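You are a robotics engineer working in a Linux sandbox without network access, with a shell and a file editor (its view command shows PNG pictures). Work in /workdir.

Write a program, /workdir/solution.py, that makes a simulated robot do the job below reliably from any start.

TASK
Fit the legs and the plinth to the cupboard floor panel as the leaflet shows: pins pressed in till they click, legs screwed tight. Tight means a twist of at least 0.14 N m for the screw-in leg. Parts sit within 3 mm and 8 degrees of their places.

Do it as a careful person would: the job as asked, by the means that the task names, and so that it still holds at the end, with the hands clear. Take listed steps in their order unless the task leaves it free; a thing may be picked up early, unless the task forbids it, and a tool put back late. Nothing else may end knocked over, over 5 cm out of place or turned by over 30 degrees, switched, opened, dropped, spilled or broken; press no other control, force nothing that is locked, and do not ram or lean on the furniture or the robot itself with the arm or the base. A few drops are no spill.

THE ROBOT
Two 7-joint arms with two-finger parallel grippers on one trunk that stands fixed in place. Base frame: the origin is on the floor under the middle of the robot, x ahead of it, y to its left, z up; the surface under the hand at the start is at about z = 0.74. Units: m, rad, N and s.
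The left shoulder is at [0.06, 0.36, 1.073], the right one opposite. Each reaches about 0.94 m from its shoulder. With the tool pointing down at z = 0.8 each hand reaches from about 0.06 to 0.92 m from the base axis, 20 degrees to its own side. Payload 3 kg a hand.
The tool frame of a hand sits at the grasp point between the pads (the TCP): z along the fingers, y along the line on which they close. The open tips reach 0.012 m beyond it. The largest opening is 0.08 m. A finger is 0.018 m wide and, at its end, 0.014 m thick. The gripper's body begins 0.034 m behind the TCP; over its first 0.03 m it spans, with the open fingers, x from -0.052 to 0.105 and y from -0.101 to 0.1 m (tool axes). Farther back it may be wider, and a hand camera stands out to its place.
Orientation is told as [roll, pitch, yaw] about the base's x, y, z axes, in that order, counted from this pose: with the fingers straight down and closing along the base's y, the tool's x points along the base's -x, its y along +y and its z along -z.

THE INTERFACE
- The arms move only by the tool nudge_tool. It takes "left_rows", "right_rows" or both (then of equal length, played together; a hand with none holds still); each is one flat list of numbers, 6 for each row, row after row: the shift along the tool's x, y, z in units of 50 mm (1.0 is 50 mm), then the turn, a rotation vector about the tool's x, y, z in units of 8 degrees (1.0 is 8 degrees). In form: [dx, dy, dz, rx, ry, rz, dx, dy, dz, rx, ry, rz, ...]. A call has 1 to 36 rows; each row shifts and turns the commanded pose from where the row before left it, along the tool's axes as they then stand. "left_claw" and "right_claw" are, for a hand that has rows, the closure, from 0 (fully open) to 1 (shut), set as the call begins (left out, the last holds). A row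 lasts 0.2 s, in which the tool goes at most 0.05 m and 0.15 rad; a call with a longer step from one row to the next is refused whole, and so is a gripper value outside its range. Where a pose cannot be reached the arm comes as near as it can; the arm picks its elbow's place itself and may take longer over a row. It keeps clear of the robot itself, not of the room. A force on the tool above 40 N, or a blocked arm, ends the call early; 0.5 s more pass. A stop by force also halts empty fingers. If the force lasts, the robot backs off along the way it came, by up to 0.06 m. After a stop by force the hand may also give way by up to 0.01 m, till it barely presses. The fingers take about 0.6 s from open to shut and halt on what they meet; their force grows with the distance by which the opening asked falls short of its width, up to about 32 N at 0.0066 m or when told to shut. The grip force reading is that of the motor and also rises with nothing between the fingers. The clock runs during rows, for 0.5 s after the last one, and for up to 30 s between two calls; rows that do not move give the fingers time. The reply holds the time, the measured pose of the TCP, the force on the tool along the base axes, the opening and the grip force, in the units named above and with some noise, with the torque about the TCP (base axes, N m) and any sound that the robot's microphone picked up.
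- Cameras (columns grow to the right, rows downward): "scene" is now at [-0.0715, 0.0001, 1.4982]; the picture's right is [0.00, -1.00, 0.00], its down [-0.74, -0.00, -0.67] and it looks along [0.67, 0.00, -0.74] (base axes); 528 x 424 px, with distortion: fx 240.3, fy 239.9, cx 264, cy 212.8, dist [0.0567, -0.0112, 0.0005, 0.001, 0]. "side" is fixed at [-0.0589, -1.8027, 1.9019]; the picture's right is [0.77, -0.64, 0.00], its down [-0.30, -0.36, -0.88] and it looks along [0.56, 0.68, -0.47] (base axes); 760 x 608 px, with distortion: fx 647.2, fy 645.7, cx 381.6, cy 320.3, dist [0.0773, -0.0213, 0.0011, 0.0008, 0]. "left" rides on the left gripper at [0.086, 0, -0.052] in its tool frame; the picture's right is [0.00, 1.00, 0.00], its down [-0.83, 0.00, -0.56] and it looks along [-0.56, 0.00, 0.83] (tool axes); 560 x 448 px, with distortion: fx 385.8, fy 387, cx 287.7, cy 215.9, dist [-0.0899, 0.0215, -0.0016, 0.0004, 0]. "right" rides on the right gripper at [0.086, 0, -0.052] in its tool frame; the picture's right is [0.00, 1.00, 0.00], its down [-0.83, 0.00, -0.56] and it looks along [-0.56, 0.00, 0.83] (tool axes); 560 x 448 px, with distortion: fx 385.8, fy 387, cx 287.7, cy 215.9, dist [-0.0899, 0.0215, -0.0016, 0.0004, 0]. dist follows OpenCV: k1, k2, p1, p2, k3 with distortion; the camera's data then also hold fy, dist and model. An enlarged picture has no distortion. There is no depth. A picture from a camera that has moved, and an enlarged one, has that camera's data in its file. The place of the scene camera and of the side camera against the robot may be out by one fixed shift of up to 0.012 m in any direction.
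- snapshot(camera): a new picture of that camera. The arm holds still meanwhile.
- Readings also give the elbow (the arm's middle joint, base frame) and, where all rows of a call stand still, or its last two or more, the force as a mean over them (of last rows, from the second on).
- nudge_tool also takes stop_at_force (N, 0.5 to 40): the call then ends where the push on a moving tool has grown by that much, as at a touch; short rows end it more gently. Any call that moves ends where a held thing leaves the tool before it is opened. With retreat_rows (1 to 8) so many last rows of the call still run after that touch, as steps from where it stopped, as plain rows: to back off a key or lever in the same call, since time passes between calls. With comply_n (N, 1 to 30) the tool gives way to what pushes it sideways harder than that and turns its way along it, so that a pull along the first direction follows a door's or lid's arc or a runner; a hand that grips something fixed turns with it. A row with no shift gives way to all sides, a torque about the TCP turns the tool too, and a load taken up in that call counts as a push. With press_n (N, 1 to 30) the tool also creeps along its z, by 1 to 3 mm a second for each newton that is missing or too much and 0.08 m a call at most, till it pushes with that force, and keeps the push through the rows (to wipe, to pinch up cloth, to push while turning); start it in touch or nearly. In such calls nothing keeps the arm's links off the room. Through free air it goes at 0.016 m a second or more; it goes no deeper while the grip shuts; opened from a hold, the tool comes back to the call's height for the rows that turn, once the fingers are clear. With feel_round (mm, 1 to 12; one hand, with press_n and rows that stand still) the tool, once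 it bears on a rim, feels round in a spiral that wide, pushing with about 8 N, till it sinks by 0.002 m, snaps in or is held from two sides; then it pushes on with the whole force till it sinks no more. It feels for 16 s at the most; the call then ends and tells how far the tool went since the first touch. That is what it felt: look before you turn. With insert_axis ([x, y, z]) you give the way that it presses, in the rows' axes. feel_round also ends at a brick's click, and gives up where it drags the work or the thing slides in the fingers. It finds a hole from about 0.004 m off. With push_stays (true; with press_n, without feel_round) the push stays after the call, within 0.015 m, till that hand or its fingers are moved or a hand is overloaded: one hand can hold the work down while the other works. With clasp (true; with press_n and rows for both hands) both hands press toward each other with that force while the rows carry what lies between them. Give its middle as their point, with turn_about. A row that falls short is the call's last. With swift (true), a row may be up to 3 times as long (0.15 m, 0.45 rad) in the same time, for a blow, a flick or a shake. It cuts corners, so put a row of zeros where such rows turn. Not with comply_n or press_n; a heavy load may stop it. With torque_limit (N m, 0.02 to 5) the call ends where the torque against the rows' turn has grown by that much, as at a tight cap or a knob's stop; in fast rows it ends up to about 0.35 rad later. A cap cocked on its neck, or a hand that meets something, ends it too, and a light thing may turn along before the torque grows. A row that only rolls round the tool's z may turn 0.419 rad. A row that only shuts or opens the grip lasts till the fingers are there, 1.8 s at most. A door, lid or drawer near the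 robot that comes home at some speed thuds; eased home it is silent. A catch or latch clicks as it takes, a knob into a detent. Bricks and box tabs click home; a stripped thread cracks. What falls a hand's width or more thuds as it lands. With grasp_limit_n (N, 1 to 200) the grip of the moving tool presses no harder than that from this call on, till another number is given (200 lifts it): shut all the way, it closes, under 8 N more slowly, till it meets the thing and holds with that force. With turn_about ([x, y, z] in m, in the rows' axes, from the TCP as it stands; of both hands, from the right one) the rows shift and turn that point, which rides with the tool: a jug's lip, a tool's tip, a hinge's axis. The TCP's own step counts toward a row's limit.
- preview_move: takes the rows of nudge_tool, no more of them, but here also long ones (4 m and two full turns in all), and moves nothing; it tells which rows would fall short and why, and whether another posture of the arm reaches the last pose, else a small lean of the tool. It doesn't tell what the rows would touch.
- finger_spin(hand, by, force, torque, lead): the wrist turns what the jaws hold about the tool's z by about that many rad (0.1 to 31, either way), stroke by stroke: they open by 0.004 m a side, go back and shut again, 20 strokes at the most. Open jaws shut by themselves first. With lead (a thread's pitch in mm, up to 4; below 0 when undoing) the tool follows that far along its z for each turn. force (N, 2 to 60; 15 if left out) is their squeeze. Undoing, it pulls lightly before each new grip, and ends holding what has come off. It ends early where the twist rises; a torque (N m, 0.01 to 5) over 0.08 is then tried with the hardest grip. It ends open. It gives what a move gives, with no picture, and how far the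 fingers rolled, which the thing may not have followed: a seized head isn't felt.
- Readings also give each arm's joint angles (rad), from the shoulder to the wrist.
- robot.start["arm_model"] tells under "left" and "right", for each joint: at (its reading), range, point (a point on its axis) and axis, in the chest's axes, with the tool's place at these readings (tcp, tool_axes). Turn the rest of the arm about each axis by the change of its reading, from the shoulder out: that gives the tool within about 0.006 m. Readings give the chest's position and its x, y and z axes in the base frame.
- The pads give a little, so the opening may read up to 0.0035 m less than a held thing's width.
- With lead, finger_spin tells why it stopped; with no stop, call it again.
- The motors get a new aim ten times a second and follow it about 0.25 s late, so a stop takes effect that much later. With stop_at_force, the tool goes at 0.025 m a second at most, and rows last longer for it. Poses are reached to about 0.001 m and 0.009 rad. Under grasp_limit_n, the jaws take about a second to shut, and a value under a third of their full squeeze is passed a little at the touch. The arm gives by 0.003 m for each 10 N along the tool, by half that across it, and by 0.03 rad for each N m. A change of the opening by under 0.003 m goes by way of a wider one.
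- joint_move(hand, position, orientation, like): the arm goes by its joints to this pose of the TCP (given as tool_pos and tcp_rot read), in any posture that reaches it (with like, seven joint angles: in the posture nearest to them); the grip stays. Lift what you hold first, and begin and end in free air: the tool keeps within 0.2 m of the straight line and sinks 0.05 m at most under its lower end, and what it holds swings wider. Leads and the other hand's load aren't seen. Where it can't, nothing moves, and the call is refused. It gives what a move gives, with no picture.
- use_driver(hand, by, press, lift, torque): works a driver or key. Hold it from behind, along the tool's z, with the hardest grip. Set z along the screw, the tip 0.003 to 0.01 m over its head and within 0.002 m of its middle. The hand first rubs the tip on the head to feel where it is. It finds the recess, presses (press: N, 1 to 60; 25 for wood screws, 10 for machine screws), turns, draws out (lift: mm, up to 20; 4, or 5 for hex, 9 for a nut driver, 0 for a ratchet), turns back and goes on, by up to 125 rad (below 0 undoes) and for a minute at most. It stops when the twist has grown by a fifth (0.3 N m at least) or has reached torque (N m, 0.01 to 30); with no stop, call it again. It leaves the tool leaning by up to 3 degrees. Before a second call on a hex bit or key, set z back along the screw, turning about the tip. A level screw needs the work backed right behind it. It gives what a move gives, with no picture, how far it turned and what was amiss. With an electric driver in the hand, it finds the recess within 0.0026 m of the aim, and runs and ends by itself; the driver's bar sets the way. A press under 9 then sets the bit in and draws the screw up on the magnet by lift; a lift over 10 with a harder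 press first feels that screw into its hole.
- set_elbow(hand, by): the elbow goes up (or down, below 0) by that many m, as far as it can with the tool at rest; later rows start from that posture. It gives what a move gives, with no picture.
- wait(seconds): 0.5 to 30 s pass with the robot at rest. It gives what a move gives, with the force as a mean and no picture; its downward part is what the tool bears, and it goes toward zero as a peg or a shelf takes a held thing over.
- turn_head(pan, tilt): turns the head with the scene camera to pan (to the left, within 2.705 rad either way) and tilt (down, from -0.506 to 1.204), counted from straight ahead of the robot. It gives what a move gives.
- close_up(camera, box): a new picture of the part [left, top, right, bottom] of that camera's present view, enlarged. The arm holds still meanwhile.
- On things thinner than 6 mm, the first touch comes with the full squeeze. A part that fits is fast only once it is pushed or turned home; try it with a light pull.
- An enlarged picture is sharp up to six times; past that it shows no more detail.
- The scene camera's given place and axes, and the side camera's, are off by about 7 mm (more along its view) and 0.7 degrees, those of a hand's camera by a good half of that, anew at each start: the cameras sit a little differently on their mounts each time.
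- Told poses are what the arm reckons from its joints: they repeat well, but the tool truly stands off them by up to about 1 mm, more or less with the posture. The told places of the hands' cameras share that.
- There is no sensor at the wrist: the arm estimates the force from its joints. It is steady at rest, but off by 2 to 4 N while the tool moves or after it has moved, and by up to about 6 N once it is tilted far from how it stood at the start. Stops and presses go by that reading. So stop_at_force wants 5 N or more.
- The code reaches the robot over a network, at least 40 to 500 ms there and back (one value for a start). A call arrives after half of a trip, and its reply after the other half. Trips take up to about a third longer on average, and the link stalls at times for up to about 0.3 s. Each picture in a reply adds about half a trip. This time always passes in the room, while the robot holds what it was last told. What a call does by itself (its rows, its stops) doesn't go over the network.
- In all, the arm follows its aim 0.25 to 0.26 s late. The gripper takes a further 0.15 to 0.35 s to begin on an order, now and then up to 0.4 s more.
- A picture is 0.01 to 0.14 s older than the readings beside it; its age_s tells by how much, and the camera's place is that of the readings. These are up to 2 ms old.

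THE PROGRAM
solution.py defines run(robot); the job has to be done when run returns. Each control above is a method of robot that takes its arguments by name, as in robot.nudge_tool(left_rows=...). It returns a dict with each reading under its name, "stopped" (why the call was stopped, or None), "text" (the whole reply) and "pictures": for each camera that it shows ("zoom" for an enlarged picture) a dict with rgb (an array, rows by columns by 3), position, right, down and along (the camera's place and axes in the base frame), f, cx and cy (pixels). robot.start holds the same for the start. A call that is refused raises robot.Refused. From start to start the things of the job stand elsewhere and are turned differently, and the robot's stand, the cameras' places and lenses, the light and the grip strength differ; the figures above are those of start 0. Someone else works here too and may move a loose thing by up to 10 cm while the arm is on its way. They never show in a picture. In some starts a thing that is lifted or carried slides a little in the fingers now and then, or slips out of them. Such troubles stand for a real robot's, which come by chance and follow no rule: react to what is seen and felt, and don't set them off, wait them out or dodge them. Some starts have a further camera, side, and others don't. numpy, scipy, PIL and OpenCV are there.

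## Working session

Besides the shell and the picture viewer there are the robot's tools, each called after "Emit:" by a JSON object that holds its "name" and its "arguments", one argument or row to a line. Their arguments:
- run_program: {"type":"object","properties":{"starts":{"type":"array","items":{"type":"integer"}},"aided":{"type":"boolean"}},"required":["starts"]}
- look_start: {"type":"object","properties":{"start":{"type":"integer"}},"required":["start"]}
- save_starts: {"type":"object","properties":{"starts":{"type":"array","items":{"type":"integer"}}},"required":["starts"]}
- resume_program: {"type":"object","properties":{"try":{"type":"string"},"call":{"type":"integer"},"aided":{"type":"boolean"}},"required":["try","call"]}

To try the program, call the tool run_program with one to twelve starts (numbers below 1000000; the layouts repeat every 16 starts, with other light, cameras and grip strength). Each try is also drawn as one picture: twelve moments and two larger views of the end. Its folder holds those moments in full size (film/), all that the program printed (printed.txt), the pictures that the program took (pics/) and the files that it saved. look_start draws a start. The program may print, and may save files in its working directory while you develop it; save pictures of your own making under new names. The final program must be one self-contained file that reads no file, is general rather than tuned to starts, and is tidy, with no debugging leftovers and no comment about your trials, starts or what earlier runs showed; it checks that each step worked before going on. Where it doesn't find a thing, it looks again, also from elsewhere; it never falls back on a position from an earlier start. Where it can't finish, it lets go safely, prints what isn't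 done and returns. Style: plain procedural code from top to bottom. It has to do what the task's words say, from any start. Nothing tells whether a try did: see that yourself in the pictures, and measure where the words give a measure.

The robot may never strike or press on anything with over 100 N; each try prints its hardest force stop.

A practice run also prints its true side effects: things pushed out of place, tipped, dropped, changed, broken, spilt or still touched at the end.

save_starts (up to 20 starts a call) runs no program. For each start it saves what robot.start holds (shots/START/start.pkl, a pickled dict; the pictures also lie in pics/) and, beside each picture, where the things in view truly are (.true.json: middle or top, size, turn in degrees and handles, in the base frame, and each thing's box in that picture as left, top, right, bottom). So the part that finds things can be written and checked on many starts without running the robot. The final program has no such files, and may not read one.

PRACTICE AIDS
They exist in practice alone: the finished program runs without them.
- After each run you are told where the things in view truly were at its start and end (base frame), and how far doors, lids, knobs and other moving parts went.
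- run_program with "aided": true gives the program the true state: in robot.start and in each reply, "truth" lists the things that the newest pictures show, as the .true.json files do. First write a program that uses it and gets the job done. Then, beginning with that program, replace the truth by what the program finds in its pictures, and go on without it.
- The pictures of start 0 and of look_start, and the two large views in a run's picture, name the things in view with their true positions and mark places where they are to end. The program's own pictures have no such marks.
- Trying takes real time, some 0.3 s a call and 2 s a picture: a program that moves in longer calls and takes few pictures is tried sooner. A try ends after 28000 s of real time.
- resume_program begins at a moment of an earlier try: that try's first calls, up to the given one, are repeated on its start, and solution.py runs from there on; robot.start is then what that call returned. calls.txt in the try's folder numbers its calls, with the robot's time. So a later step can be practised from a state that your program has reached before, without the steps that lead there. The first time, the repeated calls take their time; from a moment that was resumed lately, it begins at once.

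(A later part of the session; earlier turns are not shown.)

```bash
cd /workdir; cat src/k_plan.py
```

```text
# ---------------------------------------------------------------- grasps, and the choice of the next move

AZIMUTHS = np.arange(36) * 10 * DEG
SLACK = 7 * MM
STANDOFF = 45 * MM
MIRROR = np.array([1, -1, 1])


def back(by):
    return pose([0, 0, -by])


def holds(kind, tool, width):
    """Whether both pads, and nothing else of the hand, meet the part, and the hand can get there."""
    skin = carry(inverse(tool), kind.skin)
    skin = skin[np.linalg.norm(skin, axis=1) < 0.12]
    pinched = skin[(abs(skin[:, 0]) < 8 * MM) & (abs(skin[:, 2] - 1.5 * MM) < 8.5 * MM), 1]
    if len(pinched) < 4 or min(pinched.max(), -pinched.min()) < width / 2 - 1.2 * MM:
        return False
    skin = skin[::3]
    return shape_gap(hand_shape(width), skin).min() > -0.8 * MM and \
        shape_gap(hand_shape(width + SLACK), np.vstack([skin + UP * k * 8 * MM for k in range(4)])).min() > 1.5 * MM


def make_grasps(kind, grips):
    """A table of grasps, in rows of 36 azimuths, as poses of the tool in the part's frame.

    A grip names a point and a width (mm), tilts about the closing line (degrees), insets (mm, the first is the best),
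    a cost, and up to which tilt the part can be fitted from it; None if it serves to pass the part to the other hand.
    The plinth may also be tipped as the fingers close.
    """
    rows = []
    for point, width, tilts, insets, cost, fitting in grips:
        for tilt in tilts:
            for rank, inset in enumerate(insets):
                tools = [pose(np.array(point) * MM) @ turn(2, a) @ turn(1, tilt * DEG) @ DOWNWARD @ back(inset * MM)
                         for a in AZIMUTHS]
                valid = np.resize([holds(kind, T, width * MM) for T in (tools[:1] if kind.round else tools)], 36)
                askew = min(abs(tilt) % 90, -abs(tilt) % 90) / (45 if kind is PLINTH else 20)
                unseen = 0.3 * (np.cos(AZIMUTHS - np.pi * (kind is SOCKET)) < 0.3) * (kind in (SOCKET, CLIP))
                for tip in (0, -8, 8, -15, 15) if kind is PLINTH else (0,):
                    edge = pose([-16 * MM * (tip < 0), 0, 0])
                    costs = np.where(valid, cost + askew + 0.5 * rank + unseen + abs(tip) / 5, np.inf)
                    rows += [(T, edge @ turn(1, tip * DEG) @ inverse(edge) @ T, width * MM,
                              width * MM + SLACK + abs(tip) * 3.6 * MM, c, fitting is not None and abs(tilt) <= fitting,
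                              fitting is None and not 0 < tilt < 120)
                             for T, c in zip(tools, costs) if valid.any()]
    names = ("tool", "approach", "width", "opening", "cost", "fits", "passes")
    return Record(**{name: np.array(column) for name, column in zip(names, zip(*rows))})


def grasp_tables():
    near, across = (0, 15, -15, 23, -23, 30, -30, 38, -38, 45, -45), (-105, -90, -75, 75, 90, 105)
    steep, below = near + (60, -60, 75, -75, 90, -90), range(120, 241, 30)
    around = steep + tuple(range(105, 256, 15))
    return {kind.name: make_grasps(kind, grips) for kind, grips in (
        (SOCKET, [((0, 0, 26), 38, steep, (2, 7), 0, 30),
                  ((0, 0, 2), 55.6, below, (4,), 1, None), ((0, 0, -3), 55.6, across, (2,), 1, None)]),
        (PIN, [((0, 0, 8), 13.9, around, (5.5, 8, 10, 11.5), 0, 30), ((0, 0, -11), 7.6, around, (6.5, 8.5), 0.3, None)]
         + [((0, 0, z), 13.9, across, (7, 9), 0.5, -1) for z in (3, -1, -4)]),
        (CLIP, [((0, 0, 6.6), 47.4, near, (7.5, 10, 12.5), 0, 30), ((-36, 0, 6.6), 17.8, near, (7.5, 10, 12.5), 1, 30),
                ((-11.4, 0, 6.6), 69.2, near, (7.5, 10, 12.5), 1.5, -1)]),
        (LEG, [((0, 0, 61.3), 54.6, steep, (0.7, 5), 0, 0), ((0, 0, 22), 31.8, across, (2,), 0.5, None),
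               ((0, 0, -11), 21, below, (2,), 1, None)]),
        (PLINTH, [((-8, 0, 89), 16, range(-40, 41, 10), (0,), 0, 40)]))}


def make_room(world, without):
    """Height maps for planning, with a bit for the owner of each cell: first all that is fixed, then each loose part."""
    others = [t for t in world.things if t is not without]
    loose, bare = [t for t in others if not t.fitted], Record(ground=np.full_like(world.ground, TABLE))
    fixed = heights_with(world, [t for t in others if t.fitted] + world.ghosts)
    margins = [(10 if t.kind is PLINTH else 2) * CELL for t in loose]
    layers = np.array([widened(fixed, CELL)] + [widened(heights_with(bare, [t]), m) for t, m in zip(loose, margins)])
    heights = layers.max(axis=0)
    return Record(loose=loose, fixed=fixed, heights=heights, roomy=widened(heights, 3 * CELL),
                  owner=(1 << layers.argmax(axis=0)).astype(np.int32))


def crowding(room, points):
    """For each cloud of points: a cost for its closeness to other things, and the bits of the loose parts in its way."""
    index, level = cells(points), points[..., 2] - 1.2 * MM
    met = np.bitwise_or.reduce(room.owner.take(index) * (room.heights.take(index) > level), axis=1)
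    cost = (room.roomy.take(index) > level).any(axis=1) + 5 * (met & 1)
    return np.where((room.fixed.take(index) > level).any(axis=1), np.inf, cost), met >> 1


def hand_points(tools, openings):
    """The hand's surface at many poses, and a little way back from them."""
    tools = tools.astype(np.float32)
    parts = [(FINGER_CLOUD, 0.5), (FINGER_CLOUD * MIRROR, -0.5), (BODY_CLOUD, 0)]
    points = np.hstack([cloud.astype(np.float32) @ tools[:, :3, :3].transpose(0, 2, 1)
                        + (tools[:, :3, 3] + side * openings[:, None].astype(np.float32) * tools[:, :3, 1])[:, None]
                        for cloud, side in parts])
    return np.hstack([points, points[:, ::3] - np.float32(STANDOFF) * tools[:, None, :3, 2]])


def pose_costs(world, room, tools, openings, wanted):
    """For each arm and each of the wanted tool poses: what it costs to stand there, and the loose parts in the way."""
    costs, blockers = np.full((2, len(tools)), np.inf), np.zeros((2, len(tools)), np.int32)
    lean = np.arccos(np.clip(-tools[:, 2, 2], -1, 1))
    chosen = np.flatnonzero(wanted & (lean < 62 * DEG))
    if len(chosen):
        cost, blockers[:, chosen] = crowding(room, hand_points(tools[chosen], openings[chosen]))
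        chosen, cost = chosen[cost < np.inf], cost[cost < np.inf]
    for k, arm in enumerate(world.arms if len(chosen) else []):
        across = (2 * k - 1) * carry(arm.bench, tools[chosen, :3, 3])[:, 1]
        ease, forearm = postures(arm, tools[chosen])
        closeness, met = crowding(room, forearm - np.float32(8 * MM * UP))
        blockers[k, chosen] |= met
        costs[k, chosen] = np.where((ease > 0) & (across < 0.27), cost + closeness + 0.7 * lean[chosen]
                                    + 4 * np.maximum(0.25 - ease, 0) + 3 * np.maximum(across + 0.1, 0), np.inf)
    return costs, blockers


def named(room, bits):
    return [t for k, t in enumerate(room.loose) if bits >> k & 1]


def clearing_cost(room, bits):
    return sum((7 if t.kind is PLINTH else 5) * (bits >> k & 1) for k, t in enumerate(room.loose))


def misgivings(world, tools):
    """A cost for tool poses that are like one at which a grasp or a fit has failed."""
    return sum(3.0 * (np.linalg.norm(tools[:, :3, 3] - T[:3, 3], axis=1) < 20 * MM)
               * (np.minimum(tools[:, :3, 2] @ T[:3, 2], abs(tools[:, :3, 1] @ T[:3, 1])) > np.cos(22 * DEG))
               for T in world.failed)


def goal_costs(world, room, kind, goal):
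    """For each arm and grasp: the cost of fitting the part, the parts in the way, and the turn of a round part."""
    grasps = world.grasps[kind.name]
    costs, blockers = pose_costs(world, room, goal @ grasps.tool, grasps.width + SLACK, grasps.fits & (grasps.cost < np.inf))
    blockers = blockers | crowding(room, carry(goal, kind.skin[::3])[None])[1]
    if kind.thread:
        blockers[:] = np.bitwise_or.reduce(blockers[costs < np.inf])
    eyes = (goal @ grasps.tool @ world.arms[0].lens)[:, None, :3, 3]
    sight = goal[:3, 3] + np.linspace(0.15, 0.5, 8)[:, None] * (eyes - goal[:3, 3])
    unseen = (room.fixed.take(cells(sight)) > sight[..., 2]).any(axis=1) * (kind is PIN)
    costs = costs + clearing_cost(room, blockers) + 2.5 * unseen + misgivings(world, goal @ grasps.tool)
    used = asked = np.tile(np.arange(len(grasps.cost)), (2, 1))
    if kind.round:
        used = (costs.reshape(2, -1, 36).argmin(axis=2) + asked[:, ::36]).repeat(36, axis=1)
    return Record(goal=goal, cost=np.take_along_axis(costs, used, axis=1), turn=(used - asked) * 10 * DEG,
                  blockers=np.take_along_axis(blockers, used, axis=1))


def headroom(blocked):
    """The heights that parked parts must stay under: within the work area, and clear of the arm on blocked routes."""
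    depths = np.where(footprint(WORK_AREA), np.float32(-1), np.float32(1))
    for arm, tool in [stand for route in blocked for stand in route.stands]:
        points = np.vstack([carry(tool, hand_cloud(0.08)), postures(arm, tool[None])[1][0] - 10 * MM * UP])
        np.maximum.at(depths.reshape(-1), cells(points), -points[:, 2])
    return -widened(depths, 18 * MM)


def parkings(world, room, thing, attitude, blocked):
    """Poses in which the part would rest in that attitude on a level spot, out of the way; the best first."""
    kind, level = thing.kind, np.where(HOLLOW | footprint(CLUTTER), np.float32(-1), world.ground)
    skin = carry(attitude, kind.skin - kind.middle * [1, 1, 0])
    foot = skin[(skin[:, 2] < skin[:, 2].min() + 1 * MM) & (np.linalg.norm(skin[:, :2], axis=1) < 70 * MM)]
    spots = np.stack(np.meshgrid(np.arange(-160, 250, 20), np.arange(-340, 330, 20), 0), -1).reshape(-1, 3) * MM
    spots[:, 2] = level.take(cells(spots)) - skin[:, 2].min()
    poses = np.tile([turn(2, yaw) for yaw in AZIMUTHS[::3]], (len(spots), 1, 1))
    poses[:, :3, 3] = spots.repeat(12, axis=0)
    skin, foot, flip = skin[::len(skin) // 150 + 1], foot[::len(foot) // 30 + 1], [[1], [1], [-1], [1]]
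    poses = poses[(poses[:, 2, 3] > -0.1) & (sunk(widened(-level, 8 * MM), poses * flip, foot) < 1.5 * MM)]
    poses = poses[(sunk(widened(room.heights, 8 * MM), poses, skin) < 0.5 * MM) & (sunk(-headroom(blocked), poses * flip, skin) < 0)]
    points = skin[::4] @ poses[:, :3, :3].transpose(0, 2, 1) + poses[:, None, :3, 3]
    berth = np.where(points[..., 2].max(axis=1) > 48 * MM, 115 * MM, 50 * MM)

    def intrusion(place):
        return np.maximum(1 - np.linalg.norm(points[..., :2] - place[:2], axis=2).min(axis=1) / berth, 0)

    sacred = [np.array(at) * MM for at in SOCKET_HOLES + PIN_HOLES] + [centre_of(route.thing) for route in blocked]
    cost = (2 * np.linalg.norm(poses[:, :3, 3] - centre_of(thing), axis=1) + 30 * sum(intrusion(p) for p in sacred)
            + sum(4 * intrusion(centre_of(t)) + 2 * (np.linalg.norm(poses[:, :2, 3] - centre_of(t)[:2], axis=1) < 80 * MM)
                  for t in room.loose)
            + 2 * (kind is not PLINTH) * (solid_gap(SOCKET_RACK, poses[:, :3, 3] * [1, 1, 0] - 10 * MM * UP) < 0)
            + 20 * np.maximum(carry(world.arms[0].bench, poses[:, :3, 3])[:, 0] - 0.73, 0))
    order = np.argsort(cost)
    best = np.r_[order[:240], order[240:1800:7]]
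    poses[:, 2, 3] += 0.8 * MM
    return Record(poses=poses[best] @ attitude @ pose(-kind.middle * [1, 1, 0]), cost=cost[best])


def spot_costs(world, room, spots, tool, width):
    """For each arm and spot, what it costs to hold the part there with that grasp."""
    count = len(spots.poses)
    costs, blockers = pose_costs(world, room, spots.poses @ tool, np.full(count, width + SLACK), np.ones(count, bool))
    return np.where(blockers, np.inf, costs)


def best_parking(world, room, spots, k, tool, width):
    """The cost and the pose of the best of the spots for that arm with that grasp."""
    costs = spots.cost + spot_costs(world, room, spots, tool, width)[k]
    return (costs.min(), spots.poses[costs.argmin()]) if (costs < np.inf).any() else (np.inf, None)


def hands_apart(first, first_width, second, second_width):
    """Whether one hand can take over from the other: the second comes in, shuts, and the first backs off."""
    between = [inverse(first @ back(a * MM)) @ second @ back(b * MM) for a, b in ((0, 0), (0, 12), (0, 35), (12, 0), (35, 0))]
    cloud = np.vstack([hand_cloud(second_width + 2 * SLACK), finger_cloud(second_width)])
    return all(min(shape_gap(hand_shape(first_width + slack), carry(T, cloud)).min() for slack in (0, 2 * SLACK)) > 2.4 * MM
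               for T in between)


def meeting_pose(world, room, left, right):
    """Where in the air the part is handed over, given the left and the right hand's grasps; or None."""
    across, down = unit(right[:3, 2] - left[:3, 2]), right[:3, 2] + left[:3, 2] + 0.01 * left[:3, 0]
    ahead = unit(np.cross(down, across))
    ways = [(height + 0.08 * (abs(roll) + abs(swing)), pose([-0.03, 0, height]) @ turn(0, swing) @ turn(1, roll)
             @ pose(axes=[ahead, across, np.cross(ahead, across)])) for height in (0.08, 0.13, 0.2)
            for roll in AZIMUTHS[::3] - np.pi for swing in (0, 0.4, -0.4)]
    poses = np.array([T for _, T in sorted(ways, key=lambda w: w[0])])
    good = np.ones(len(poses), bool)
    for arm, grasp in zip(world.arms, (left, right)):
        for tools in (poses @ grasp, poses @ grasp @ back(0.1)):
            good &= (ease_of(arm, tools, room.roomy) > 0.15) & (sunk(room.roomy, tools, hand_cloud(0.08)) < -15 * MM)
    return poses[good.argmax()] if good.any() else None


def cheapest(costs, count, per_row):
    """Arms and grasps with the lowest costs, no more than so many from one row of the table."""
    chosen = []
    for k, n in zip(*np.unravel_index(np.argsort(costs, axis=None), costs.shape)):
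        if costs[k, n] == np.inf or len(chosen) == count:
            break
        if sum(k == j and n // 36 == m // 36 for j, m in chosen) < per_row:
            chosen.append((k, n))
    return chosen


def settled(thing):
    """The part's pose for planning: a round part's frame is turned so that its y axis is level."""
    T = upright(thing.pose) if thing.pose[2, 2] > np.cos(2.5 * DEG) else thing.pose
    return T @ turn(2, np.arctan2(T[2, 1], T[2, 0]) if T[2, 2] < 0.9999 else -heading(T)) if thing.kind.round else T


def routes(world, thing, goals, blocked, limit):
    """Ways, cheaper than the limit, that take the part to one of the goals or onto a spot from which it is easier."""
    kind, grasps, room, start = thing.kind, world.grasps[thing.kind.name], make_room(world, thing), settled(thing)
    picks, in_way = pose_costs(world, room, start @ grasps.approach, grasps.opening, grasps.cost < np.inf)
    picks = picks + grasps.cost + clearing_cost(room, in_way) + misgivings(world, start @ grasps.approach)
    ends, found = [goal_costs(world, room, kind, goal) for goal in goals], []

    def offer(cost, k, n, target, goal=None, bits=0, meeting=None, second=None):
        if cost < np.inf:
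            j, m = (k, n) if second is None else (1 - k, second)
            stands = (world.arms[k], start @ grasps.approach[n]), (world.arms[j], target @ grasps.tool[m])
            found.append(Record(cost=cost, thing=thing, start=start, arm=world.arms[k], grasp=n, target=target, goal=goal,
                                meeting=meeting, second=second, stands=stands, blockers=named(room, in_way[k, n] | bits)))

    def worth(cost):
        return cost < min([limit] + [r.cost for r in found])

    # Straight to a goal.
    for end in ends:
        for k, n in cheapest(picks + end.cost, 1, 1):
            offer(picks[k, n] + end.cost[k, n], k, n, end.goal @ turn(2, end.turn[k, n]), end.goal, end.blockers[k, n])
    rest_of_way = min([end.cost.min() for end in ends], default=0)
    again = 4 * thing.moves + rest_of_way
    if not worth(picks.min() + 3 + rest_of_way):
        return found

    # Onto a spot, standing.
    standing = parkings(world, room, thing, np.eye(4), blocked)
    if ends:
        fitting = grasps.cost + np.min([end.cost for end in ends], axis=0)
        onward = [spot_costs(world, room, standing, grasps.tool[m], grasps.width[m])[k] + fitting[k, m]
                  for k in (0, 1) for m in np.argsort(fitting[k], kind="stable")[:36:12]]
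        standing.cost += np.clip(np.min(onward, axis=0) - fitting.min(), 0, 9) if fitting.min() < np.inf else np.inf
    steep = -grasps.tool[:, 2, 2] > np.cos(62 * DEG)
    for k, n in cheapest(np.where(steep, picks + grasps.tool[:, 2, 2], np.inf), 6, 1):
        if worth(picks[k, n] + 3 + again):
            cost, spot = best_parking(world, room, standing, k, grasps.tool[n], grasps.width[n])
            offer(picks[k, n] + 3 + again + cost, k, n, spot)
    if start[2, 2] > 0.7 or kind in (CLIP, PLINTH):
        return found

    # By way of the other hand.
    for k, n in cheapest(np.where(grasps.passes, picks, np.inf), 6, 2):
        fitting = np.min([end.cost[1 - k] for end in ends], axis=0) if ends else np.where(grasps.fits, 0, np.inf)
        for _, m in cheapest((grasps.cost + fitting)[None], 110, 36)[::2] if worth(picks[k, n] + 4 + rest_of_way) else []:
            if hands_apart(grasps.tool[n], grasps.width[n], grasps.tool[m], grasps.width[m]):
                meeting = meeting_pose(world, room, *(grasps.tool[[n, m]][::1 - 2 * k]))
                end = min(ends, key=lambda e: e.cost[1 - k, m], default=None)
                if meeting is not None and end:
                    offer(picks[k, n] + 4 + grasps.cost[m] + end.cost[1 - k, m], k, n, end.goal @ turn(2, end.turn[1 - k, m]),
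                          end.goal, end.blockers[1 - k, m], meeting, m)
                elif meeting is not None:
                    cost, spot = best_parking(world, room, standing, 1 - k, grasps.tool[m], grasps.width[m])
                    offer(picks[k, n] + 4 + grasps.cost[m] + cost, k, n, spot, None, 0, meeting, m)
                break

    # Onto a spot, lying as it does, where there is room for a grasp from which it can be passed.
    if worth(picks.min() + 9 + again):
        lying = parkings(world, room, thing, pose(axes=start[:3, :3]), blocked)
        m = np.where(grasps.passes, grasps.cost + 5 * (start @ grasps.tool)[:, 2, 2], np.inf).argmin()
        lying.cost += np.minimum(spot_costs(world, room, lying, grasps.tool[m] @ back(2 * MM), grasps.width[m]).min(axis=0), 9)
        for k, n in cheapest(picks, 4, 1):
            cost, spot = best_parking(world, room, lying, k, grasps.tool[n], grasps.width[n])
            offer(picks[k, n] + 9 + again + cost, k, n, spot)
    return found


def next_route(world, things, goals, blocked=()):
    """The cheapest move for one of these parts, or else the move that takes something out of its way."""
    best = None
    for thing in sorted(things, key=lambda t: -t.pose[2, 2]):
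        best = min(routes(world, thing, goals, blocked, best.cost if best else np.inf) + [best] * bool(best),
                   key=lambda r: r.cost, default=None)
    if best and best.blockers:
        blocked = list(blocked) + [best]
        return next_route(world, [t for t in best.blockers if all(t is not r.thing for r in blocked)], [], blocked)
    return best


KINDS = (SOCKET, PIN, CLIP, LEG, PLINTH)
GOALS = [(SOCKET, [pose([x * MM, y * MM, 0.7 * MM]) @ turn(2, np.pi * (x > 0)) for x, y in SOCKET_HOLES]),
         (PIN, [pose([x * MM, y * MM, 4.7 * MM]) for x, y in PIN_HOLES]),
         (CLIP, [pose([x * MM, y * MM, 5.5 * MM]) for x, y in SOCKET_HOLES if x < 0]),
         (LEG, [pose([x * MM, y * MM, 34.2 * MM]) for x, y in SOCKET_HOLES]),
         (PLINTH, [pose([-111.3 * MM, 0, 0])])]
```

```bash
cd /workdir; cat src/i_move.py src/j_survey.py src/h_room.py
```

```text
# ---------------------------------------------------------------- moving about and looking (bench frame)

class Setback(Exception):
    """A step didn't work out; the things concerned have to be looked at again."""


def tool_of(arm):
    return inverse(arm.bench) @ arm.tool


def aim_of(arm):
    return inverse(arm.bench) @ arm.aim


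def slipped(arm):
    return arm.held and arm.opening < arm.width - 4 * MM


def drive(arm, path, opening, **options):
    reply = follow(arm, path, None if opening is None else 1 - opening / 0.08, **options)
    if slipped(arm):
        raise Setback("a %s has slipped out of the %s hand" % (arm.held.kind.name, arm.hand))
    return reply


def move(arm, stops, step=0.045, opening=None, **options):
    return drive(arm, reach_path(arm, [arm.bench @ T for T in stops], step), opening, **options)


def stay(arm, rows=1, opening=None, **options):
    return drive(arm, [arm.aim] * rows, opening, **options)


def correct_aim(arm):
    """At rest and without a load, the tool shows how far the reckoned aim has drifted."""
    distance, angle = pose_gap(arm.aim, arm.tool)
    share = 1 if distance > 1.5 * MM or angle > 0.015 else 0.4
    arm.aim = arm.aim @ step_pose(share * pose_step(inverse(arm.aim) @ arm.tool))


def glide(arm, stops, step=0.045, opening=None, **options):
    """A move through free air that ends at rest."""
    reply = move(arm, list(stops) + [stops[-1]], step, opening, **options)
    correct_aim(arm)
    if reply["stopped"]:
        raise Setback("the %s hand was stopped on its way: %s" % (arm.hand, reply["stopped"]))


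def settle(arm, target):
    """Go the last short way to a pose, and make up for what is left over."""
    for _ in range(4):
        glide(arm, [target], 0.02)
        distance, angle = pose_gap(tool_of(arm), target)
        if distance < 0.6 * MM and angle < 0.009:
            break


def forearms(arm, joints):
    """For many sets of joint angles: points on the underside of the forearm."""
    _, places, axes = forward(arm, joints)
    inward = -np.sign(arm.points[0, 1] * arm.axes[5, 1]) * axes[:, 5]
    centres = places[:, None, 4] + FOREARM @ np.stack([unit(places[:, 3] - places[:, 4]), inward], axis=1)
    return (carry(inverse(arm.bench), centres)[:, :, None] + BALL).reshape(len(joints), -1, 3).astype(np.float32)


def postures(arm, tools):
    """For many tool poses: how easy they are for the arm, and where its forearm is."""
    joints, ease = solve_joints(arm, arm.bench @ tools)
    return ease, forearms(arm, joints)


def ease_of(arm, tools, heights):
    """How easy these poses are for the arm; below 0 they are too hard, or the forearm would touch something."""
    ease, forearm = postures(arm, tools)
    return np.where((heights.take(cells(forearm)) > forearm[..., 2]).any(axis=1), -1, ease)


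def obstacles(world, arm, margin):
    """The heights that this hand has to clear: the parts, and the other hand if it holds one."""
    hands = [Record(kind=Record(skin=hand_cloud(a.opening)), pose=tool_of(a)) for a in world.arms if a is not arm and a.held]
    heights = heights_with(world, [t for t in world.things if t is not arm.held] + world.ghosts + hands)
    return np.maximum(widened(np.where(world.ground > 20 * MM, np.float32(0), heights), margin), world.ground - margin)


def way_across(arm, target, heights, cloud):
    """The lowest clear way to a place over the target: straight, or else turning the hand over the panel."""
    here, ways = aim_of(arm), []
    for level in min(here[2, 3], target[2, 3]) + np.arange(0, 0.32, 0.025):
        ends = [shifted(T, UP * max(level - T[2, 3], 0)) for T in (here, target)]
        inward = [pose(np.r_[np.clip(T[:2, 3], [-0.3, -0.3], [0.09, 0.24]), T[2, 3]], T[:3, :3]) for T in ends]
        for between in ([], inward, [swung(T, UP, -UP) for T in inward]):
            stops = [ends[0], *between, ends[1]]
            path = reach_path(Record(**{**vars(arm), "aim": arm.bench @ ends[0]}), arm.bench @ np.array(stops), 0.02)
            path = inverse(arm.bench) @ np.array(path)
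            fault = max(sunk(heights, path, cloud).max() + 12 * MM, 0)
            ease = [-1] if fault else ease_of(arm, path, heights)
            if min(ease) > np.clip(min(ease[0], ease[-1]), -0.1, 0.1) - 0.08:
                return stops
            ways.append((fault - 10 * MM * min(ease), stops))
    return min(ways, key=lambda way: way[0])[1]


def wound_up(arm):
    """Whether the arm has drifted out of its usual posture, with the elbow swung out or a joint flipped over."""
    usual = solve_joints(arm, arm.tool[None])[0][0]
    elbows = forward(arm, np.array([usual, arm.joints]))[1][:, 3]
    return np.linalg.norm(elbows[0] - elbows[1]) > (0.2 if arm.held else 0.1) or abs(usual - arm.joints)[[0, 4]].max() > 1.5


def unwind(arm):
    """Bring the arm back into its usual posture, high over the bench."""
    glide(arm, [shifted(aim_of(arm), (0.34 - aim_of(arm)[2, 3]) * UP)])
    place = [0.58, 0.25 if arm.hand == "left" else -0.25, 1.12]
    usual = solve_joints(arm, (pose(place) @ DOWNWARD)[None])[0][0]
    try:
        take_readings(arm, arm.robot.joint_move(hand=arm.hand, position=place, orientation=[0, 0, 0], like=usual.tolist()))
    except arm.robot.Refused:
        take_readings(arm, arm.robot.set_elbow(hand=arm.hand, by=0.3))
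    arm.aim = arm.tool


def travel(world, arm, target, opening=None):
    """Take the hand, with what it holds, up, across and down to a pose; the other hand makes room if it is empty."""
    for other in world.arms:
        if other is not arm and not other.resting and not other.held:
            rest(world, other)
    arm.resting = False
    cross(world, arm, target, opening)


def cross(world, arm, target, opening=None):
    """Go to a pose by a way that clears the known things, and a leg wherever it may have been put."""
    heights = np.maximum(obstacles(world, arm, 12 * MM), np.float32(65 * MM))
    cloud = hand_cloud(max(arm.opening, opening or 0))
    if arm.held:
        cloud = np.vstack([cloud, carry(arm.grip, arm.held.kind.skin[::5])])
    correct_aim(arm)
    for attempt in range(3):
        if attempt == 2 or wound_up(arm):
            unwind(arm)
        glide(arm, way_across(arm, target, heights, cloud) + [target], opening=opening)
        distance, angle = pose_gap(tool_of(arm), target)
        if distance < 4 * MM and angle < 0.04:
            return
    raise Setback("the %s hand doesn't reach its aim" % arm.hand)


def rest(world, arm):
    """Put the hand away, high at its own side."""
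    cross(world, arm, inverse(arm.bench) @ pose([0.35, 0.42 if arm.hand == "left" else -0.42, 1.05]) @ DOWNWARD)
    arm.resting = True


def picture(arm, place=None, size=None):
    """A picture from the hand's camera without distortion: the whole view, or a part of that size round a place."""
    rows, columns = arm.picture["rgb"].shape[:2]
    box = np.array([0, 0, columns, rows], float)
    if place is not None:
        q = carry(inverse(tool_of(arm) @ arm.lens @ arm.mount), place)
        half = box[2:] / 2 * np.clip(arm.picture["f"] * size / max(q[2], 0.03) / rows, 1 / 6, 1)
        middle = arm.picture["f"] * q[:2] / max(q[2], 0.03) + [arm.picture["cx"], arm.picture["cy"]]
        middle = np.clip(middle, half, box[2:] - half)
        box = np.r_[middle - half, middle + half]
    zoom = arm.robot.close_up(camera=arm.hand, box=[float(b) for b in box])["pictures"]["zoom"]
    note_tool(arm, told_camera(zoom) @ inverse(arm.lens))
    return make_view(arm, zoom)


def look(world, arms, place, distance, yaw, lean):
    """A whole view of a place, from as near to that side (yaw) and that lean from the vertical as an arm can."""
    ways = [(abs(dy) + 2 * abs(dl), turn(2, yaw + dy) @ turn(1, 34 * DEG - lean - dl) @ DOWNWARD)
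            for dy in np.arange(-12, 12) * 15 * DEG for dl in np.arange(-1, 4) * 9 * DEG]
    choices = []
    for arm in arms:
        tools = np.array([shifted(T, place - (T @ arm.lens)[:3, 3] - distance * (T @ arm.lens)[:3, 2]) for _, T in ways])
        heights = widened(obstacles(world, arm, 12 * MM), 10 * MM)
        good = (ease_of(arm, tools, heights) > 0.12) & (sunk(heights, tools, hand_cloud(0.08)) < -20 * MM)
        choices += [(ways[i][0] + 0.5 * arm.resting, arm, tools[i]) for i in np.flatnonzero(good)]
    if not choices:
        return []
    _, arm, tool = min(choices, key=lambda c: c[0])
    travel(world, arm, tool, opening=0.08)
    return [picture(arm)]


# ---------------------------------------------------------------- keeping track of the parts

def find_bench(world):
    """Look for the panel on the table in front of the robot; it gives the bench frame."""
    for x, y in ((0.6, 0.05), (0.6, 0.25), (0.6, -0.15), (0.45, 0.05), (0.72, 0.05)):
        for arm in world.arms:
            arm.bench = pose([x, y, 0.74 - TABLE])
        for view in look(world, world.arms[:1], np.zeros(3), 0.42, -100 * DEG, 0):
            T, fit = locate_panel(view, 0.0)
            if fit > 0.6:
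                for arm in world.arms:
                    arm.bench = arm.bench @ T
                return
    raise Setback("the panel isn't to be seen")


def survey(world, twist=0):
    """Views of the whole bench; each hand takes the panel and its own side, from all round."""
    views = []
    for arm, side in zip(world.arms, (1, -1)):
        stations = [(0, 40 * side, 420, -100 * side, 0)] + [(-40 * side, 0, 310, yaw, 34) for yaw in (-160, -90, 0, 90)[::side]]
        stations += [(-130, 0, 330, 0, 0) if side > 0 else (210, 0, 330, -160, 0)]
        stations += [(x, 260 * side, 330, yaw, 22) for x, way in ((150, 1), (-100, -1)) for yaw in (-150, -30, 90)[::way]]
        for x, y, distance, yaw, lean in stations:
            views += look(world, [arm], np.array([x, y, 0]) * MM, distance * MM, yaw * DEG + twist, lean * DEG)
    return views


def missing(world, kind):
    return kind.count - sum(t.kind is kind for t in world.things)


def take_stock(world, views, area=WORK_AREA):
    """Add the missing parts that these views show. Tells whether all are known now."""
    for kinds in ([PLINTH], [LEG, SOCKET], [CLIP], [PIN]):
        found = find_parts(world, kinds, views, area) if views and any(missing(world, k) for k in kinds) else []
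        for kind in kinds:
            world.things += [t for t in found if t.kind is kind][:missing(world, kind)]
    world.ghosts = [g for g in world.ghosts if missing(world, g.kind) and not any(
        t.kind is g.kind and np.linalg.norm(centre_of(t) - centre_of(g)) < t.kind.radius for t in world.things)]
    return not any(missing(world, kind) for kind in KINDS)


def forget(world, thing, dropped=False):
    """Strike a part off the list, and note where to look for it; till it is found, the hands keep off its old place."""
    world.things = [t for t in world.things if t is not thing]
    world.ghosts += [] if dropped else [thing]
    world.trails.append(thing)


def review(world, views):
    """Forget the loose parts that near views should show, but don't; one found again where it was missed is believed."""
    for thing in [t for t in world.things if not t.fitted and all(t is not arm.held for arm in world.arms)]:
        place, others = centre_of(thing), [t for t in world.things if t is not thing]
        near = [v for v in views if np.linalg.norm(v.camera[:3, 3] - place) < 0.4]
        windows = windows_on(place, max(1.6 * thing.kind.radius, 40 * MM), thing.kind.colour, near, others)
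        alike, shown = likeness(thing.kind, thing.pose, windows) if windows else (0, 0)
        if shown > 0.5 and alike < 0.3 and all(np.linalg.norm(place - p) > 4 * MM for p in world.missed):
            world.missed.append(place)
            forget(world, thing)


def search(world):
    """Look from several sides for the parts that have been lost sight of."""
    while world.trails:
        place, views = np.clip(centre_of(world.trails[0]), WORK_AREA.lo, WORK_AREA.hi) * [1, 1, 0], []
        reach = 0.12 + world.trails[0].kind.radius
        area = Record(lo=np.maximum(place - reach, WORK_AREA.lo), hi=np.minimum(place + reach, WORK_AREA.hi))
        for ways in (((-150, 22), (-30, 22), (90, 22)), ((30, 34), (-90, 5), (150, 34))):
            for yaw, lean in ways:
                views += look(world, world.arms, place, 0.15 + reach, yaw * DEG, lean * DEG)
            review(world, views)
            if take_stock(world, views, area):
                world.trails = []
                return
        world.trails = [t for t in world.trails[1:] if missing(world, t.kind)]


def refit(world, thing, T, views, frame, spreads, reaches=(4, 2.5, 1.5, 1, 0.7)):
    """The part's pose in fresh views, near where it is thought to be, and a grade for how well it shows there."""
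    kind, viewers = thing.kind, [v.arm for v in views]
    others = [t for t in world.things if t is not thing]
    others += [Record(kind=hand_shape(a.opening), pose=tool_of(a)) for a in world.arms
               if not a.resting and any(a is not viewer for viewer in viewers)]
    screens = screens_near(others, carry(T, kind.middle), kind.radius) + [(JIG, np.eye(4))]
    T, edges = fit_pose(kind, T, views, reaches, screens, firmness(T, frame, spreads))
    windows = windows_on(carry(T, kind.middle), max(1.6 * kind.radius, 30 * MM), kind.colour, views[-1:], others)
    alike, shown = likeness(kind, T, windows) if windows else (0, 0)
    weight = min(shown / 0.3, 1)
    return T, max((edges + weight * alike) / (1 + weight), 0 if kind is PIN else edges - 0.12)


def confirm(world, thing, T, views):
    """Note the part's exact pose from fresh views; if it isn't there, it has to be looked for."""
    spreads = (3, 3, 0.7, 0.5, 0.5, 5) if T[2, 2] > 0.999 else (3, 3, 1.5, 2, 2, 5)
    T, grade = refit(world, thing, T, views, pose(carry(T, thing.kind.middle)), spreads)
    if grade < 0.55:
        forget(world, thing)
        raise Setback("a %s isn't where it was" % thing.kind.name)
    thing.pose = T
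    return T


# ---------------------------------------------------------------- height maps of the bench

CELL = 1.5 * MM
MAP_CORNER = np.array([-330, -570]) * MM
MAP_POINTS = MAP_CORNER + CELL * np.stack(np.meshgrid(np.arange(580), np.arange(760), indexing="ij"), -1)


def cells(points):
    i = np.clip((points[..., :2] - MAP_CORNER) / CELL + 0.5, 0, np.array(MAP_POINTS.shape[:2]) - 1).astype(np.int32)
    return i[..., 0] * MAP_POINTS.shape[1] + i[..., 1]


def widened(heights, by):
    side = 2 * int(round(by / CELL)) + 1
    return cv2.dilate(heights, cv2.getStructuringElement(cv2.MORPH_ELLIPSE if side > 3 else cv2.MORPH_RECT, (side,) * 2))


def footprint(s):
    return solid_gap(s, np.dstack([MAP_POINTS, np.full(MAP_POINTS.shape[:2], (s.lo[2] + s.hi[2]) / 2)])) < 0


JIG_HEIGHTS = np.max([np.where(footprint(s), s.hi[2], TABLE) for s in JIG.solids], axis=0).astype(np.float32)
HOLLOW = np.any([footprint(s) for s in PANEL.cuts + RACK_HOLES], axis=0)


def fixed_heights(far_edge):
    """The table, the jig, the clutter and the leaflets' stands: one leans back from the work area, two lean toward it."""
    x, y = MAP_POINTS[..., 0], MAP_POINTS[..., 1]
    beyond = np.max([x - far_edge, -0.5 - y, np.minimum(y - 0.41, x - 0.04), np.minimum(x - 0.235, -0.15 - y)], axis=0)
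    slopes = TABLE + np.clip(beyond / np.tan(25 * DEG), 0, 0.29)
    blocks = [np.where(footprint(s), s.hi[2], TABLE) for s in OVERHANGS + [CLUTTER]]
    return np.max([JIG_HEIGHTS, slopes] + blocks, axis=0).astype(np.float32)


def bedrock(things):
    """The heights under which no part can lie: the jig with its holes, and the plinth."""
    solid = Record(ground=np.where(HOLLOW, np.float32(TABLE), JIG_HEIGHTS))
    return -widened(-heights_with(solid, [t for t in things if t.kind is PLINTH]), 3 * CELL)


def table_edge(views):
    """For each column of the map, where the bare table ends at the foot of the leaflet."""
    plane = np.dstack([MAP_POINTS, np.full(MAP_POINTS.shape[:2], TABLE)])
    green = sum(in_frame(v, uv) * sample(colour_mask(v.tones / v.arm.white, "green"), uv)
                for v, uv in ((v, project(v, plane)) for v in views))
    bare = ndimage.binary_opening(green > 0, iterations=3)
    return np.maximum(ndimage.median_filter((bare * MAP_POINTS[..., 0]).max(axis=0), 61), 0.255)


def heights_with(world, things):
    """The height map with these things on it."""
    heights = world.ground.copy()
    for t in things:
        points = carry(t.pose, t.kind.skin)
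        np.maximum.at(heights.reshape(-1), cells(points), points[:, 2])
    return -widened(-widened(heights, 2 * CELL), 2 * CELL)


def sunk(heights, poses, cloud):
    """For each pose of a point cloud: how deep it reaches into the map (below 0: it is clear by that much)."""
    points = (cloud @ poses[:, :3, :3].transpose(0, 2, 1) + poses[:, None, :3, 3]).astype(np.float32)
    return (heights.take(cells(points)) - points[..., 2]).max(axis=1)
```

```bash
cd /workdir; cat src/d_edge.py; cat dev/trace.py; cat dev/lg.sh dev/ov.sh; ls runs | tail -12
```

```text
# ---------------------------------------------------------------- fitting a shape to the edges in pictures

def to_pixels(view, q):
    """Pixels of points that are given in the camera's frame."""
    return view.f * q[..., :2] / np.maximum(q[..., 2:], 0.01) + view.centre


def project(view, points):
    return to_pixels(view, carry(inverse(view.camera), points))


def in_frame(view, uv, border=2):
    rows, columns = view.rgb.shape[:2]
    return (uv[..., 0] > border) & (uv[..., 0] < columns - 1 - border) & \
           (uv[..., 1] > border) & (uv[..., 1] < rows - 1 - border)


def sample(image, uv):
    uv = uv.astype(np.float32)
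    return cv2.remap(image, uv[..., 0], uv[..., 1], cv2.INTER_LINEAR, borderMode=cv2.BORDER_REPLICATE)


def match_edges(shape, T, view, reach, screens):
    """For each edge point that the view should show, the three best steps in colour across the edge."""
    seen_as = inverse(view.camera) @ T
    points, ways = visible_edges(shape, inverse(seen_as)[:3, 3])
    keep = in_frame(view, to_pixels(view, carry(seen_as, points)), 4)
    for screen, at in list(screens) + [(view.fingers, view.tool)]:
        local = inverse(at)
        keep &= ~hidden_by(screen, carry(local @ T, points), carry(local, view.camera[:3, 3]))
    if keep.sum() < 6:
        return None
    points, ways = points[keep], ways[keep]
    q = carry(seen_as, points)
    uv = to_pixels(view, q)
    along = unit(to_pixels(view, carry(seen_as, points + 0.1 * MM * ways)) - uv)
    normal = np.c_[-along[:, 1], along[:, 0]]
    pixel = float(np.median(q[:, 2])) / view.f
    pitch = max(reach / pixel / 14, 0.7)
    count = max(int(reach / pixel / pitch), 3) + 2
    offsets = np.arange(-count, count + 1) * pitch
    line = uv[:, None] + offsets[None, :, None] * normal[:, None]
    breadth = min(0.6 * MM / pixel, 4.0)
    profile = np.mean([sample(view.tones, line + k * breadth * along[:, None]) for k in (-1, -0.5, 0, 0.5, 1)], axis=0)
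    change = np.linalg.norm(profile[:, 2:] - profile[:, :-2], axis=2) + 1e-3
    contrast = change / (profile[:, 1:-1].mean(axis=2) + 25)
    before, here, after = change[:, :-2], change[:, 1:-1], change[:, 2:]
    peaks = np.where((here >= before) & (here > after), contrast[:, 1:-1], 0)
    best = np.argsort(-peaks, axis=1)[:, :3]
    a, b, c, height = (np.take_along_axis(m, best, axis=1) for m in (before, here, after, peaks))
    where = offsets[2:-2][best] + pitch * np.clip(0.5 * (a - c) / np.minimum(a - 2 * b + c, -1e-9), -0.5, 0.5)
    floor = min(2.5 * np.percentile(contrast, 30) + 0.01, 0.09)
    strength = np.clip(height / floor - 0.8, 0, None)
    return Record(view=view, points=points, normal=normal, pixel=pixel, strength=strength / (1 + strength),
                  target=(uv * normal).sum(axis=1)[:, None] + where)


def edge_terms(match, T, width):
    """Weights, misfits (pixels) and their slopes for a step of the thing and for a step of the camera."""
    view = match.view
    seen_as = inverse(view.camera) @ T
    q = carry(seen_as, match.points)
    misfit = (to_pixels(view, q) * match.normal).sum(axis=1)[:, None] - match.target
    scale = max(width / match.pixel, 0.7)
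    belief = match.strength * np.exp(-0.5 * (misfit / scale) ** 2)
    total = belief.sum(axis=1)
    weight = total / (total + 0.15) * match.strength.max(axis=1) / (1 + (0.15 * MM / match.pixel) ** 2)
    slope = view.f / q[:, 2:] * np.c_[match.normal, -(match.normal * q[:, :2]).sum(axis=1) / q[:, 2]]
    own = slope @ seen_as[:3, :3]
    return Record(weight=weight, misfit=(belief * misfit).sum(axis=1) / (total + 1e-12), support=belief.max(axis=1),
                  by_thing=np.c_[own, np.cross(match.points, own)], by_camera=-np.c_[slope, np.cross(q, slope)])


def firmness(T, frame, spreads):
    """How firmly a pose is known, given its spread (mm, degrees) along and about the axes of some frame."""
    seen = inverse(frame) @ T
    R = seen[:3, :3]
    mixing = np.block([[R, np.cross(seen[:3, 3], R.T).T], [0 * R, R]]) / (np.repeat([MM, DEG], 3) * spreads)[:, None]
    return 4 * mixing.T @ mixing


def fit_pose(shape, T, views, reaches, screens, stiffness=np.zeros((6, 6))):
    """Move the pose till the shape's edges lie on those in the views. Gives the pose and the share of edges met.

    reaches: how far (mm) each round looks for edges. screens: shapes that may stand in front.
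    stiffness: how firmly the given pose is known already.
    """
    given, matches = T, []
    damping = np.diag(1 / np.r_[[10 * MM] * 3, [0.3] * 3] ** 2)
    for reach in reaches:
        matches = [m for m in (match_edges(shape, T, v, reach * MM, screens) for v in views) if m]
        if not matches:
            return T, 0.0
        for width in (0.6, 0.45, 0.3):
            normal, right = stiffness + damping, stiffness @ pose_step(inverse(given) @ T)
            for t in (edge_terms(m, T, width * reach * MM) for m in matches):
                normal += t.by_thing.T * t.weight @ t.by_thing
                right += t.by_thing.T * t.weight @ t.misfit
            T = T @ step_pose(-np.linalg.solve(normal, right))
    support = np.concatenate([edge_terms(m, T, 0.4 * MM).support for m in matches])
    return T, float(np.minimum(support / 0.5, 1).mean())




# ================================================================ development tracing
import pickle, time, os, io, traceback
np.set_printoptions(precision=1, suppress=True, linewidth=220)
OUT = open('log.txt', 'w'); STATE = Record(calls=0, world=None, robot=None, t0=time.time(), pics=0, step=0, last=None)
os.makedirs('dbg', exist_ok=True)
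def say(*a): print(*a, file=OUT, flush=True)
def P(T): return '(%.1f,%.1f,%.1f t%.1f y%.1f)' % (*(T[:3, 3] * 1000), angle_between(abs(T[2, 2]) * UP + T[:3, 2] * [1, 1, 0], UP) / DEG, heading(T) / DEG)
def D(A, B): return str(pose_step(inverse(A) @ B) / np.repeat([MM, DEG], 3))
def JT(arm, r, hand):
    q = np.array(r[hand + '_joint angles']); u = solve_joints(arm, told_tool(r, hand)[None])[0][0]; f = forearms(arm, np.array([q, u]))
    return 'J%s low %.0f/%.0f' % (np.array2string(q, precision=2), *(f[..., 2].min(axis=1) * 1000))
class Proxy:
    def __init__(s, robot): s.r = robot; s.start = robot.start; s.Refused = robot.Refused
    def __getattr__(s, name):
        def call(**kw):
            r = getattr(s.r, name)(**kw); STATE.calls += 1; STATE.last = r
            if name == 'close_up': return r
            hand = kw.get('hand') or ('left' if 'left_rows' in kw else 'right')
            odd = [l[:200] for l in r['text'].split('\n') if l and not l.startswith(('left_', 'right_', 'chest', 'head ', 'time', 'truth', 'left joints', 'right joints'))]
            opts = {k.replace(hand + '_', ''): (len(v) // 6 if 'rows' in k else round(v, 2) if isinstance(v, float) else v) for k, v in kw.items() if k not in ('hand', 'insert_axis')}
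            w = STATE.world; arm = w and w.arms[hand == 'right']
            where = P(inverse(arm.bench) @ told_tool(r, hand)) if arm else ''
            say('    #%d %.0fs' % (STATE.calls, r['time']), hand[0], name[:6], ' '.join('%s=%s' % kv for kv in opts.items()), where, 'F', np.array(r[hand + '_wrist_force']), 'o%.1f' % (r[hand + '_opening'] * 1000), ' | '.join(odd), JT(arm, r, hand) if arm and (name != 'nudge_tool' and name != 'wait' or 'reach' in r['text'] or told_tool(r, hand)[2, 2] > -0.9) else '')
            return r
        return call
class Pk(pickle.Pickler):
    def persistent_id(s, o):
        if isinstance(o, Proxy): return 'robot'
        if isinstance(o, Record) and any(o is k for k in KINDS): return o.name
        for i, g in enumerate(g for _, gs in GOALS for g in gs):
            if o is g: return str(i)
        if isinstance(o, dict) and STATE.world and o is STATE.world.grasps: return 'grasps'
class Uk(pickle.Unpickler):
    def persistent_load(s, n): return [g for _, gs in GOALS for g in gs][int(n)] if n.isdigit() else STATE.robot if n == 'robot' else grasp_tables() if n == 'grasps' else {k.name: k for k in KINDS}[n]
def draw(v, items, name):
    im = (255 * (v.rgb[..., ::-1] / 255.) ** (1 / 1.4)).astype(np.uint8)
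    for n, (shape, T) in enumerate(items):
        p, w = visible_edges(shape, (inverse(T) @ v.camera)[:3, 3])
        for u in project(v, carry(T, p)):
            if 0 <= u[0] < im.shape[1] - 2 and 0 <= u[1] < im.shape[0] - 2: im[int(u[1] + .5):int(u[1] + 2.5), int(u[0] + .5):int(u[0] + 2.5)] = [(0, 255, 255), (255, 0, 255)][n]
    cv2.imwrite('dbg/%s.jpg' % name, im)
def wrap(name, before=None, after=None):
    f = globals()[name]
    def g(*a, **k):
        if before: before(*a, **k)
        r = f(*a, **k)
        if after: after(r, *a, **k)
        return r
    globals()[name] = g
def a_refit(r, world, thing, T, views, frame, spreads, *x):
    if thing.fitted and T is not thing.pose and mismatch(thing.kind, T, thing.pose)[1] > 0.01: return
    say('  refit', thing.kind.name, 'grade %.2f' % r[1], P(r[0]), 'moved', pose_step(inverse(frame) @ r[0] @ inverse(T) @ frame) / np.repeat([MM, DEG], 3))
    for i, v in list(enumerate(views))[-2:]:
        if not hasattr(v, 'tag'): v.tag = '%03d_%s%d' % (STATE.calls, thing.kind.name, i)
        if r[1] > getattr(v, 'best', -9) or thing is not v.arm.held: v.best = r[1]; draw(v, [(thing.kind, r[0])], v.tag)
    if r[1] < 0.6:
        with open('dbg/%03d_refit.pkl' % STATE.calls, 'wb') as f: Pk(f).dump((world, thing, T, [Record(**{**vars(v), 'tones': None}) for v in views], frame, spreads))
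wrap('refit', None, a_refit)
def a_route(r, world, things, goals, spare=()):
    if len(spare): return
    if r is None: return say('ROUTE none', [(t.kind.name, P(t.pose)) for t in things])
    G = world.grasps[r.thing.kind.name]
    say('ROUTE', r.thing.kind.name, P(r.thing.pose), r.arm.hand, 'c%.1f' % r.cost, 'tool', P(r.start @ G.approach[r.grasp]), 'mis%d w%d' % (angle_between(-G.tool[r.grasp][:3, 2], UP) / DEG, G.width[r.grasp] * 1000), 'HAND' * (r.meeting is not None), 'PARK' * (r.goal is None), '->', P(r.target), 'real %.0f cpu %.0f' % (time.time() - STATE.t0, time.process_time()))
wrap('next_route', None, a_route)
def b_adv(world, kind, goals):
    with open('dbg/state%03d.pkl' % STATE.calls, 'wb') as f: Pk(f).dump(world)
    say('STATE', STATE.calls)
wrap('advance', b_adv)
wrap('find_bench', lambda w: setattr(STATE, 'world', w))
wrap('calibrate', None, lambda r, arm, v: say('CAL', arm.hand, round(r, 2), pose_step(arm.mount) * 1000, P(arm.bench)))
wrap('take_stock', None, lambda r, w, *a: say('STOCK', r, ' '.join('%s%s%.2f' % (t.kind.name[:2], P(t.pose), t.grade) for t in w.things if not t.fitted and not hasattr(t, 'told') and not setattr(t, 'told', 1))))
wrap('forget', lambda w, t, *a, **k: say('FORGET', t.kind.name, P(t.pose)))
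wrap('measure_grip', None, lambda r, w, arm, *a: say('  grip', pose_step(arm.grip @ DOWNWARD)[:3] * 1000, 'axis', arm.grip[:3, 2] * 100))
wrap('line_up', None, lambda r, w, arm, T: say('  lineup mouth', P(r[0]), 'seat', P(r[1])))
wrap('insert', None, lambda r, w, arm, T: say('INSERT', r))
wrap('press', None, lambda r, arm, *a, **k: arm.held and say('  held at', P(arm.held.pose)))
wrap('seated', None, lambda r, kind, T, goal: say('SEATED', r, kind.name, D(goal, T)))
wrap('unwind', lambda arm: say('UNWIND', arm.hand, arm.joints))
_init = Setback.__init__
Setback.__init__ = lambda s, *a: (say('SETBACK', *a), Exception.__init__(s, *a))[1]
_run = run
def run(robot):
    STATE.robot = Proxy(robot)
    try:
        if 'arm_model' in robot.start and robot.start['time'] < 0.5: _run(STATE.robot)
        else:
            path = open('/workdir/dev/resume.txt').read().strip()
            STATE.world = world = Uk(open(path, 'rb')).load(); STATE.calls = int(path[-7:-4])
            vars(world).setdefault('ready', True); vars(world).setdefault('missed', []); vars(world).setdefault('ghosts', [])
            if os.path.exists('/workdir/dev/extra.py'): exec(open('/workdir/dev/extra.py').read(), globals(), dict(world=world))
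            else:
                assemble(world)
                for arm in world.arms: withdraw(world, arm)
    except Exception:
        say('CRASH', traceback.format_exc()); print('CRASH')
    say('END real %.0f cpu %.0f calls %d' % (time.time() - STATE.t0, time.process_time(), STATE.calls))
#!/bin/sh
# lg.sh run from to : log lines between two call numbers
awk -v a=$2 -v b=$3 '/^    #/{n=substr($1,2)+0} /^STATE/{n=$2+1} n>=a&&n<=b' /workdir/runs/$1/log.txt | sed -e 's/stops so far: [0-9]*, the hardest at [0-9]* N//; s/the [a-z]* tool went since the first touch/went/; s/nudge_ //; s/stop_at_force/saf/; s/stopped in row \([0-9]*\) ([a-z]* hand): the force on the tool changed.*/STOP row \1/; s/^    #/#/; s/  */ /g' | cut -c1-${4:-200}
#!/bin/sh
# ov.sh run : short overview, only what is out of the ordinary
for d in /workdir/runs/$1*; do echo "== $(basename $d)"; python - $d/log.txt <<'P'
import sys,re
out=[];call=0
for l in open(sys.argv[1]):
    l=l.rstrip()
    m=re.match(r'    #(\d+)',l)
    if m:
        call=m.group(1)
        if re.search('thud|crack|left the|no longer|leant|out of reach|passed its limit',l): out.append('[%s %s]'%(call,l.split('|')[-1][-60:]))
        if 'feel_round' in l: out.append('feel')
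        continue
    if l.startswith('ROUTE none'): out.append('NOROUTE')
    elif l.startswith('ROUTE'): out.append('%s:%s%s%s'%(call,l.split()[1][:3],'H'*('HAND' in l),'P'*('PARK' in l)))
    elif l.startswith('INSERT None'): out.append('miss')
    elif l.startswith('SETBACK'): out.append('<%s %s>'%(call,l[8:70]))
    elif l.startswith('STOCK') and 'False' in l: out.append('STOCK-False')
    elif l.startswith(('END','CRASH')): out.append(l)
    elif l.startswith('UNWIND'): out.append('unwind')
    elif l.startswith('SEATED False'): out.append(l)
print(' '.join(out))
P
done
021_start27
021_start28
021_start29
021_start30
021_start31
022_start26
023_start22
023_start26
023_start27
023_start28
023_start29
023_start30
```

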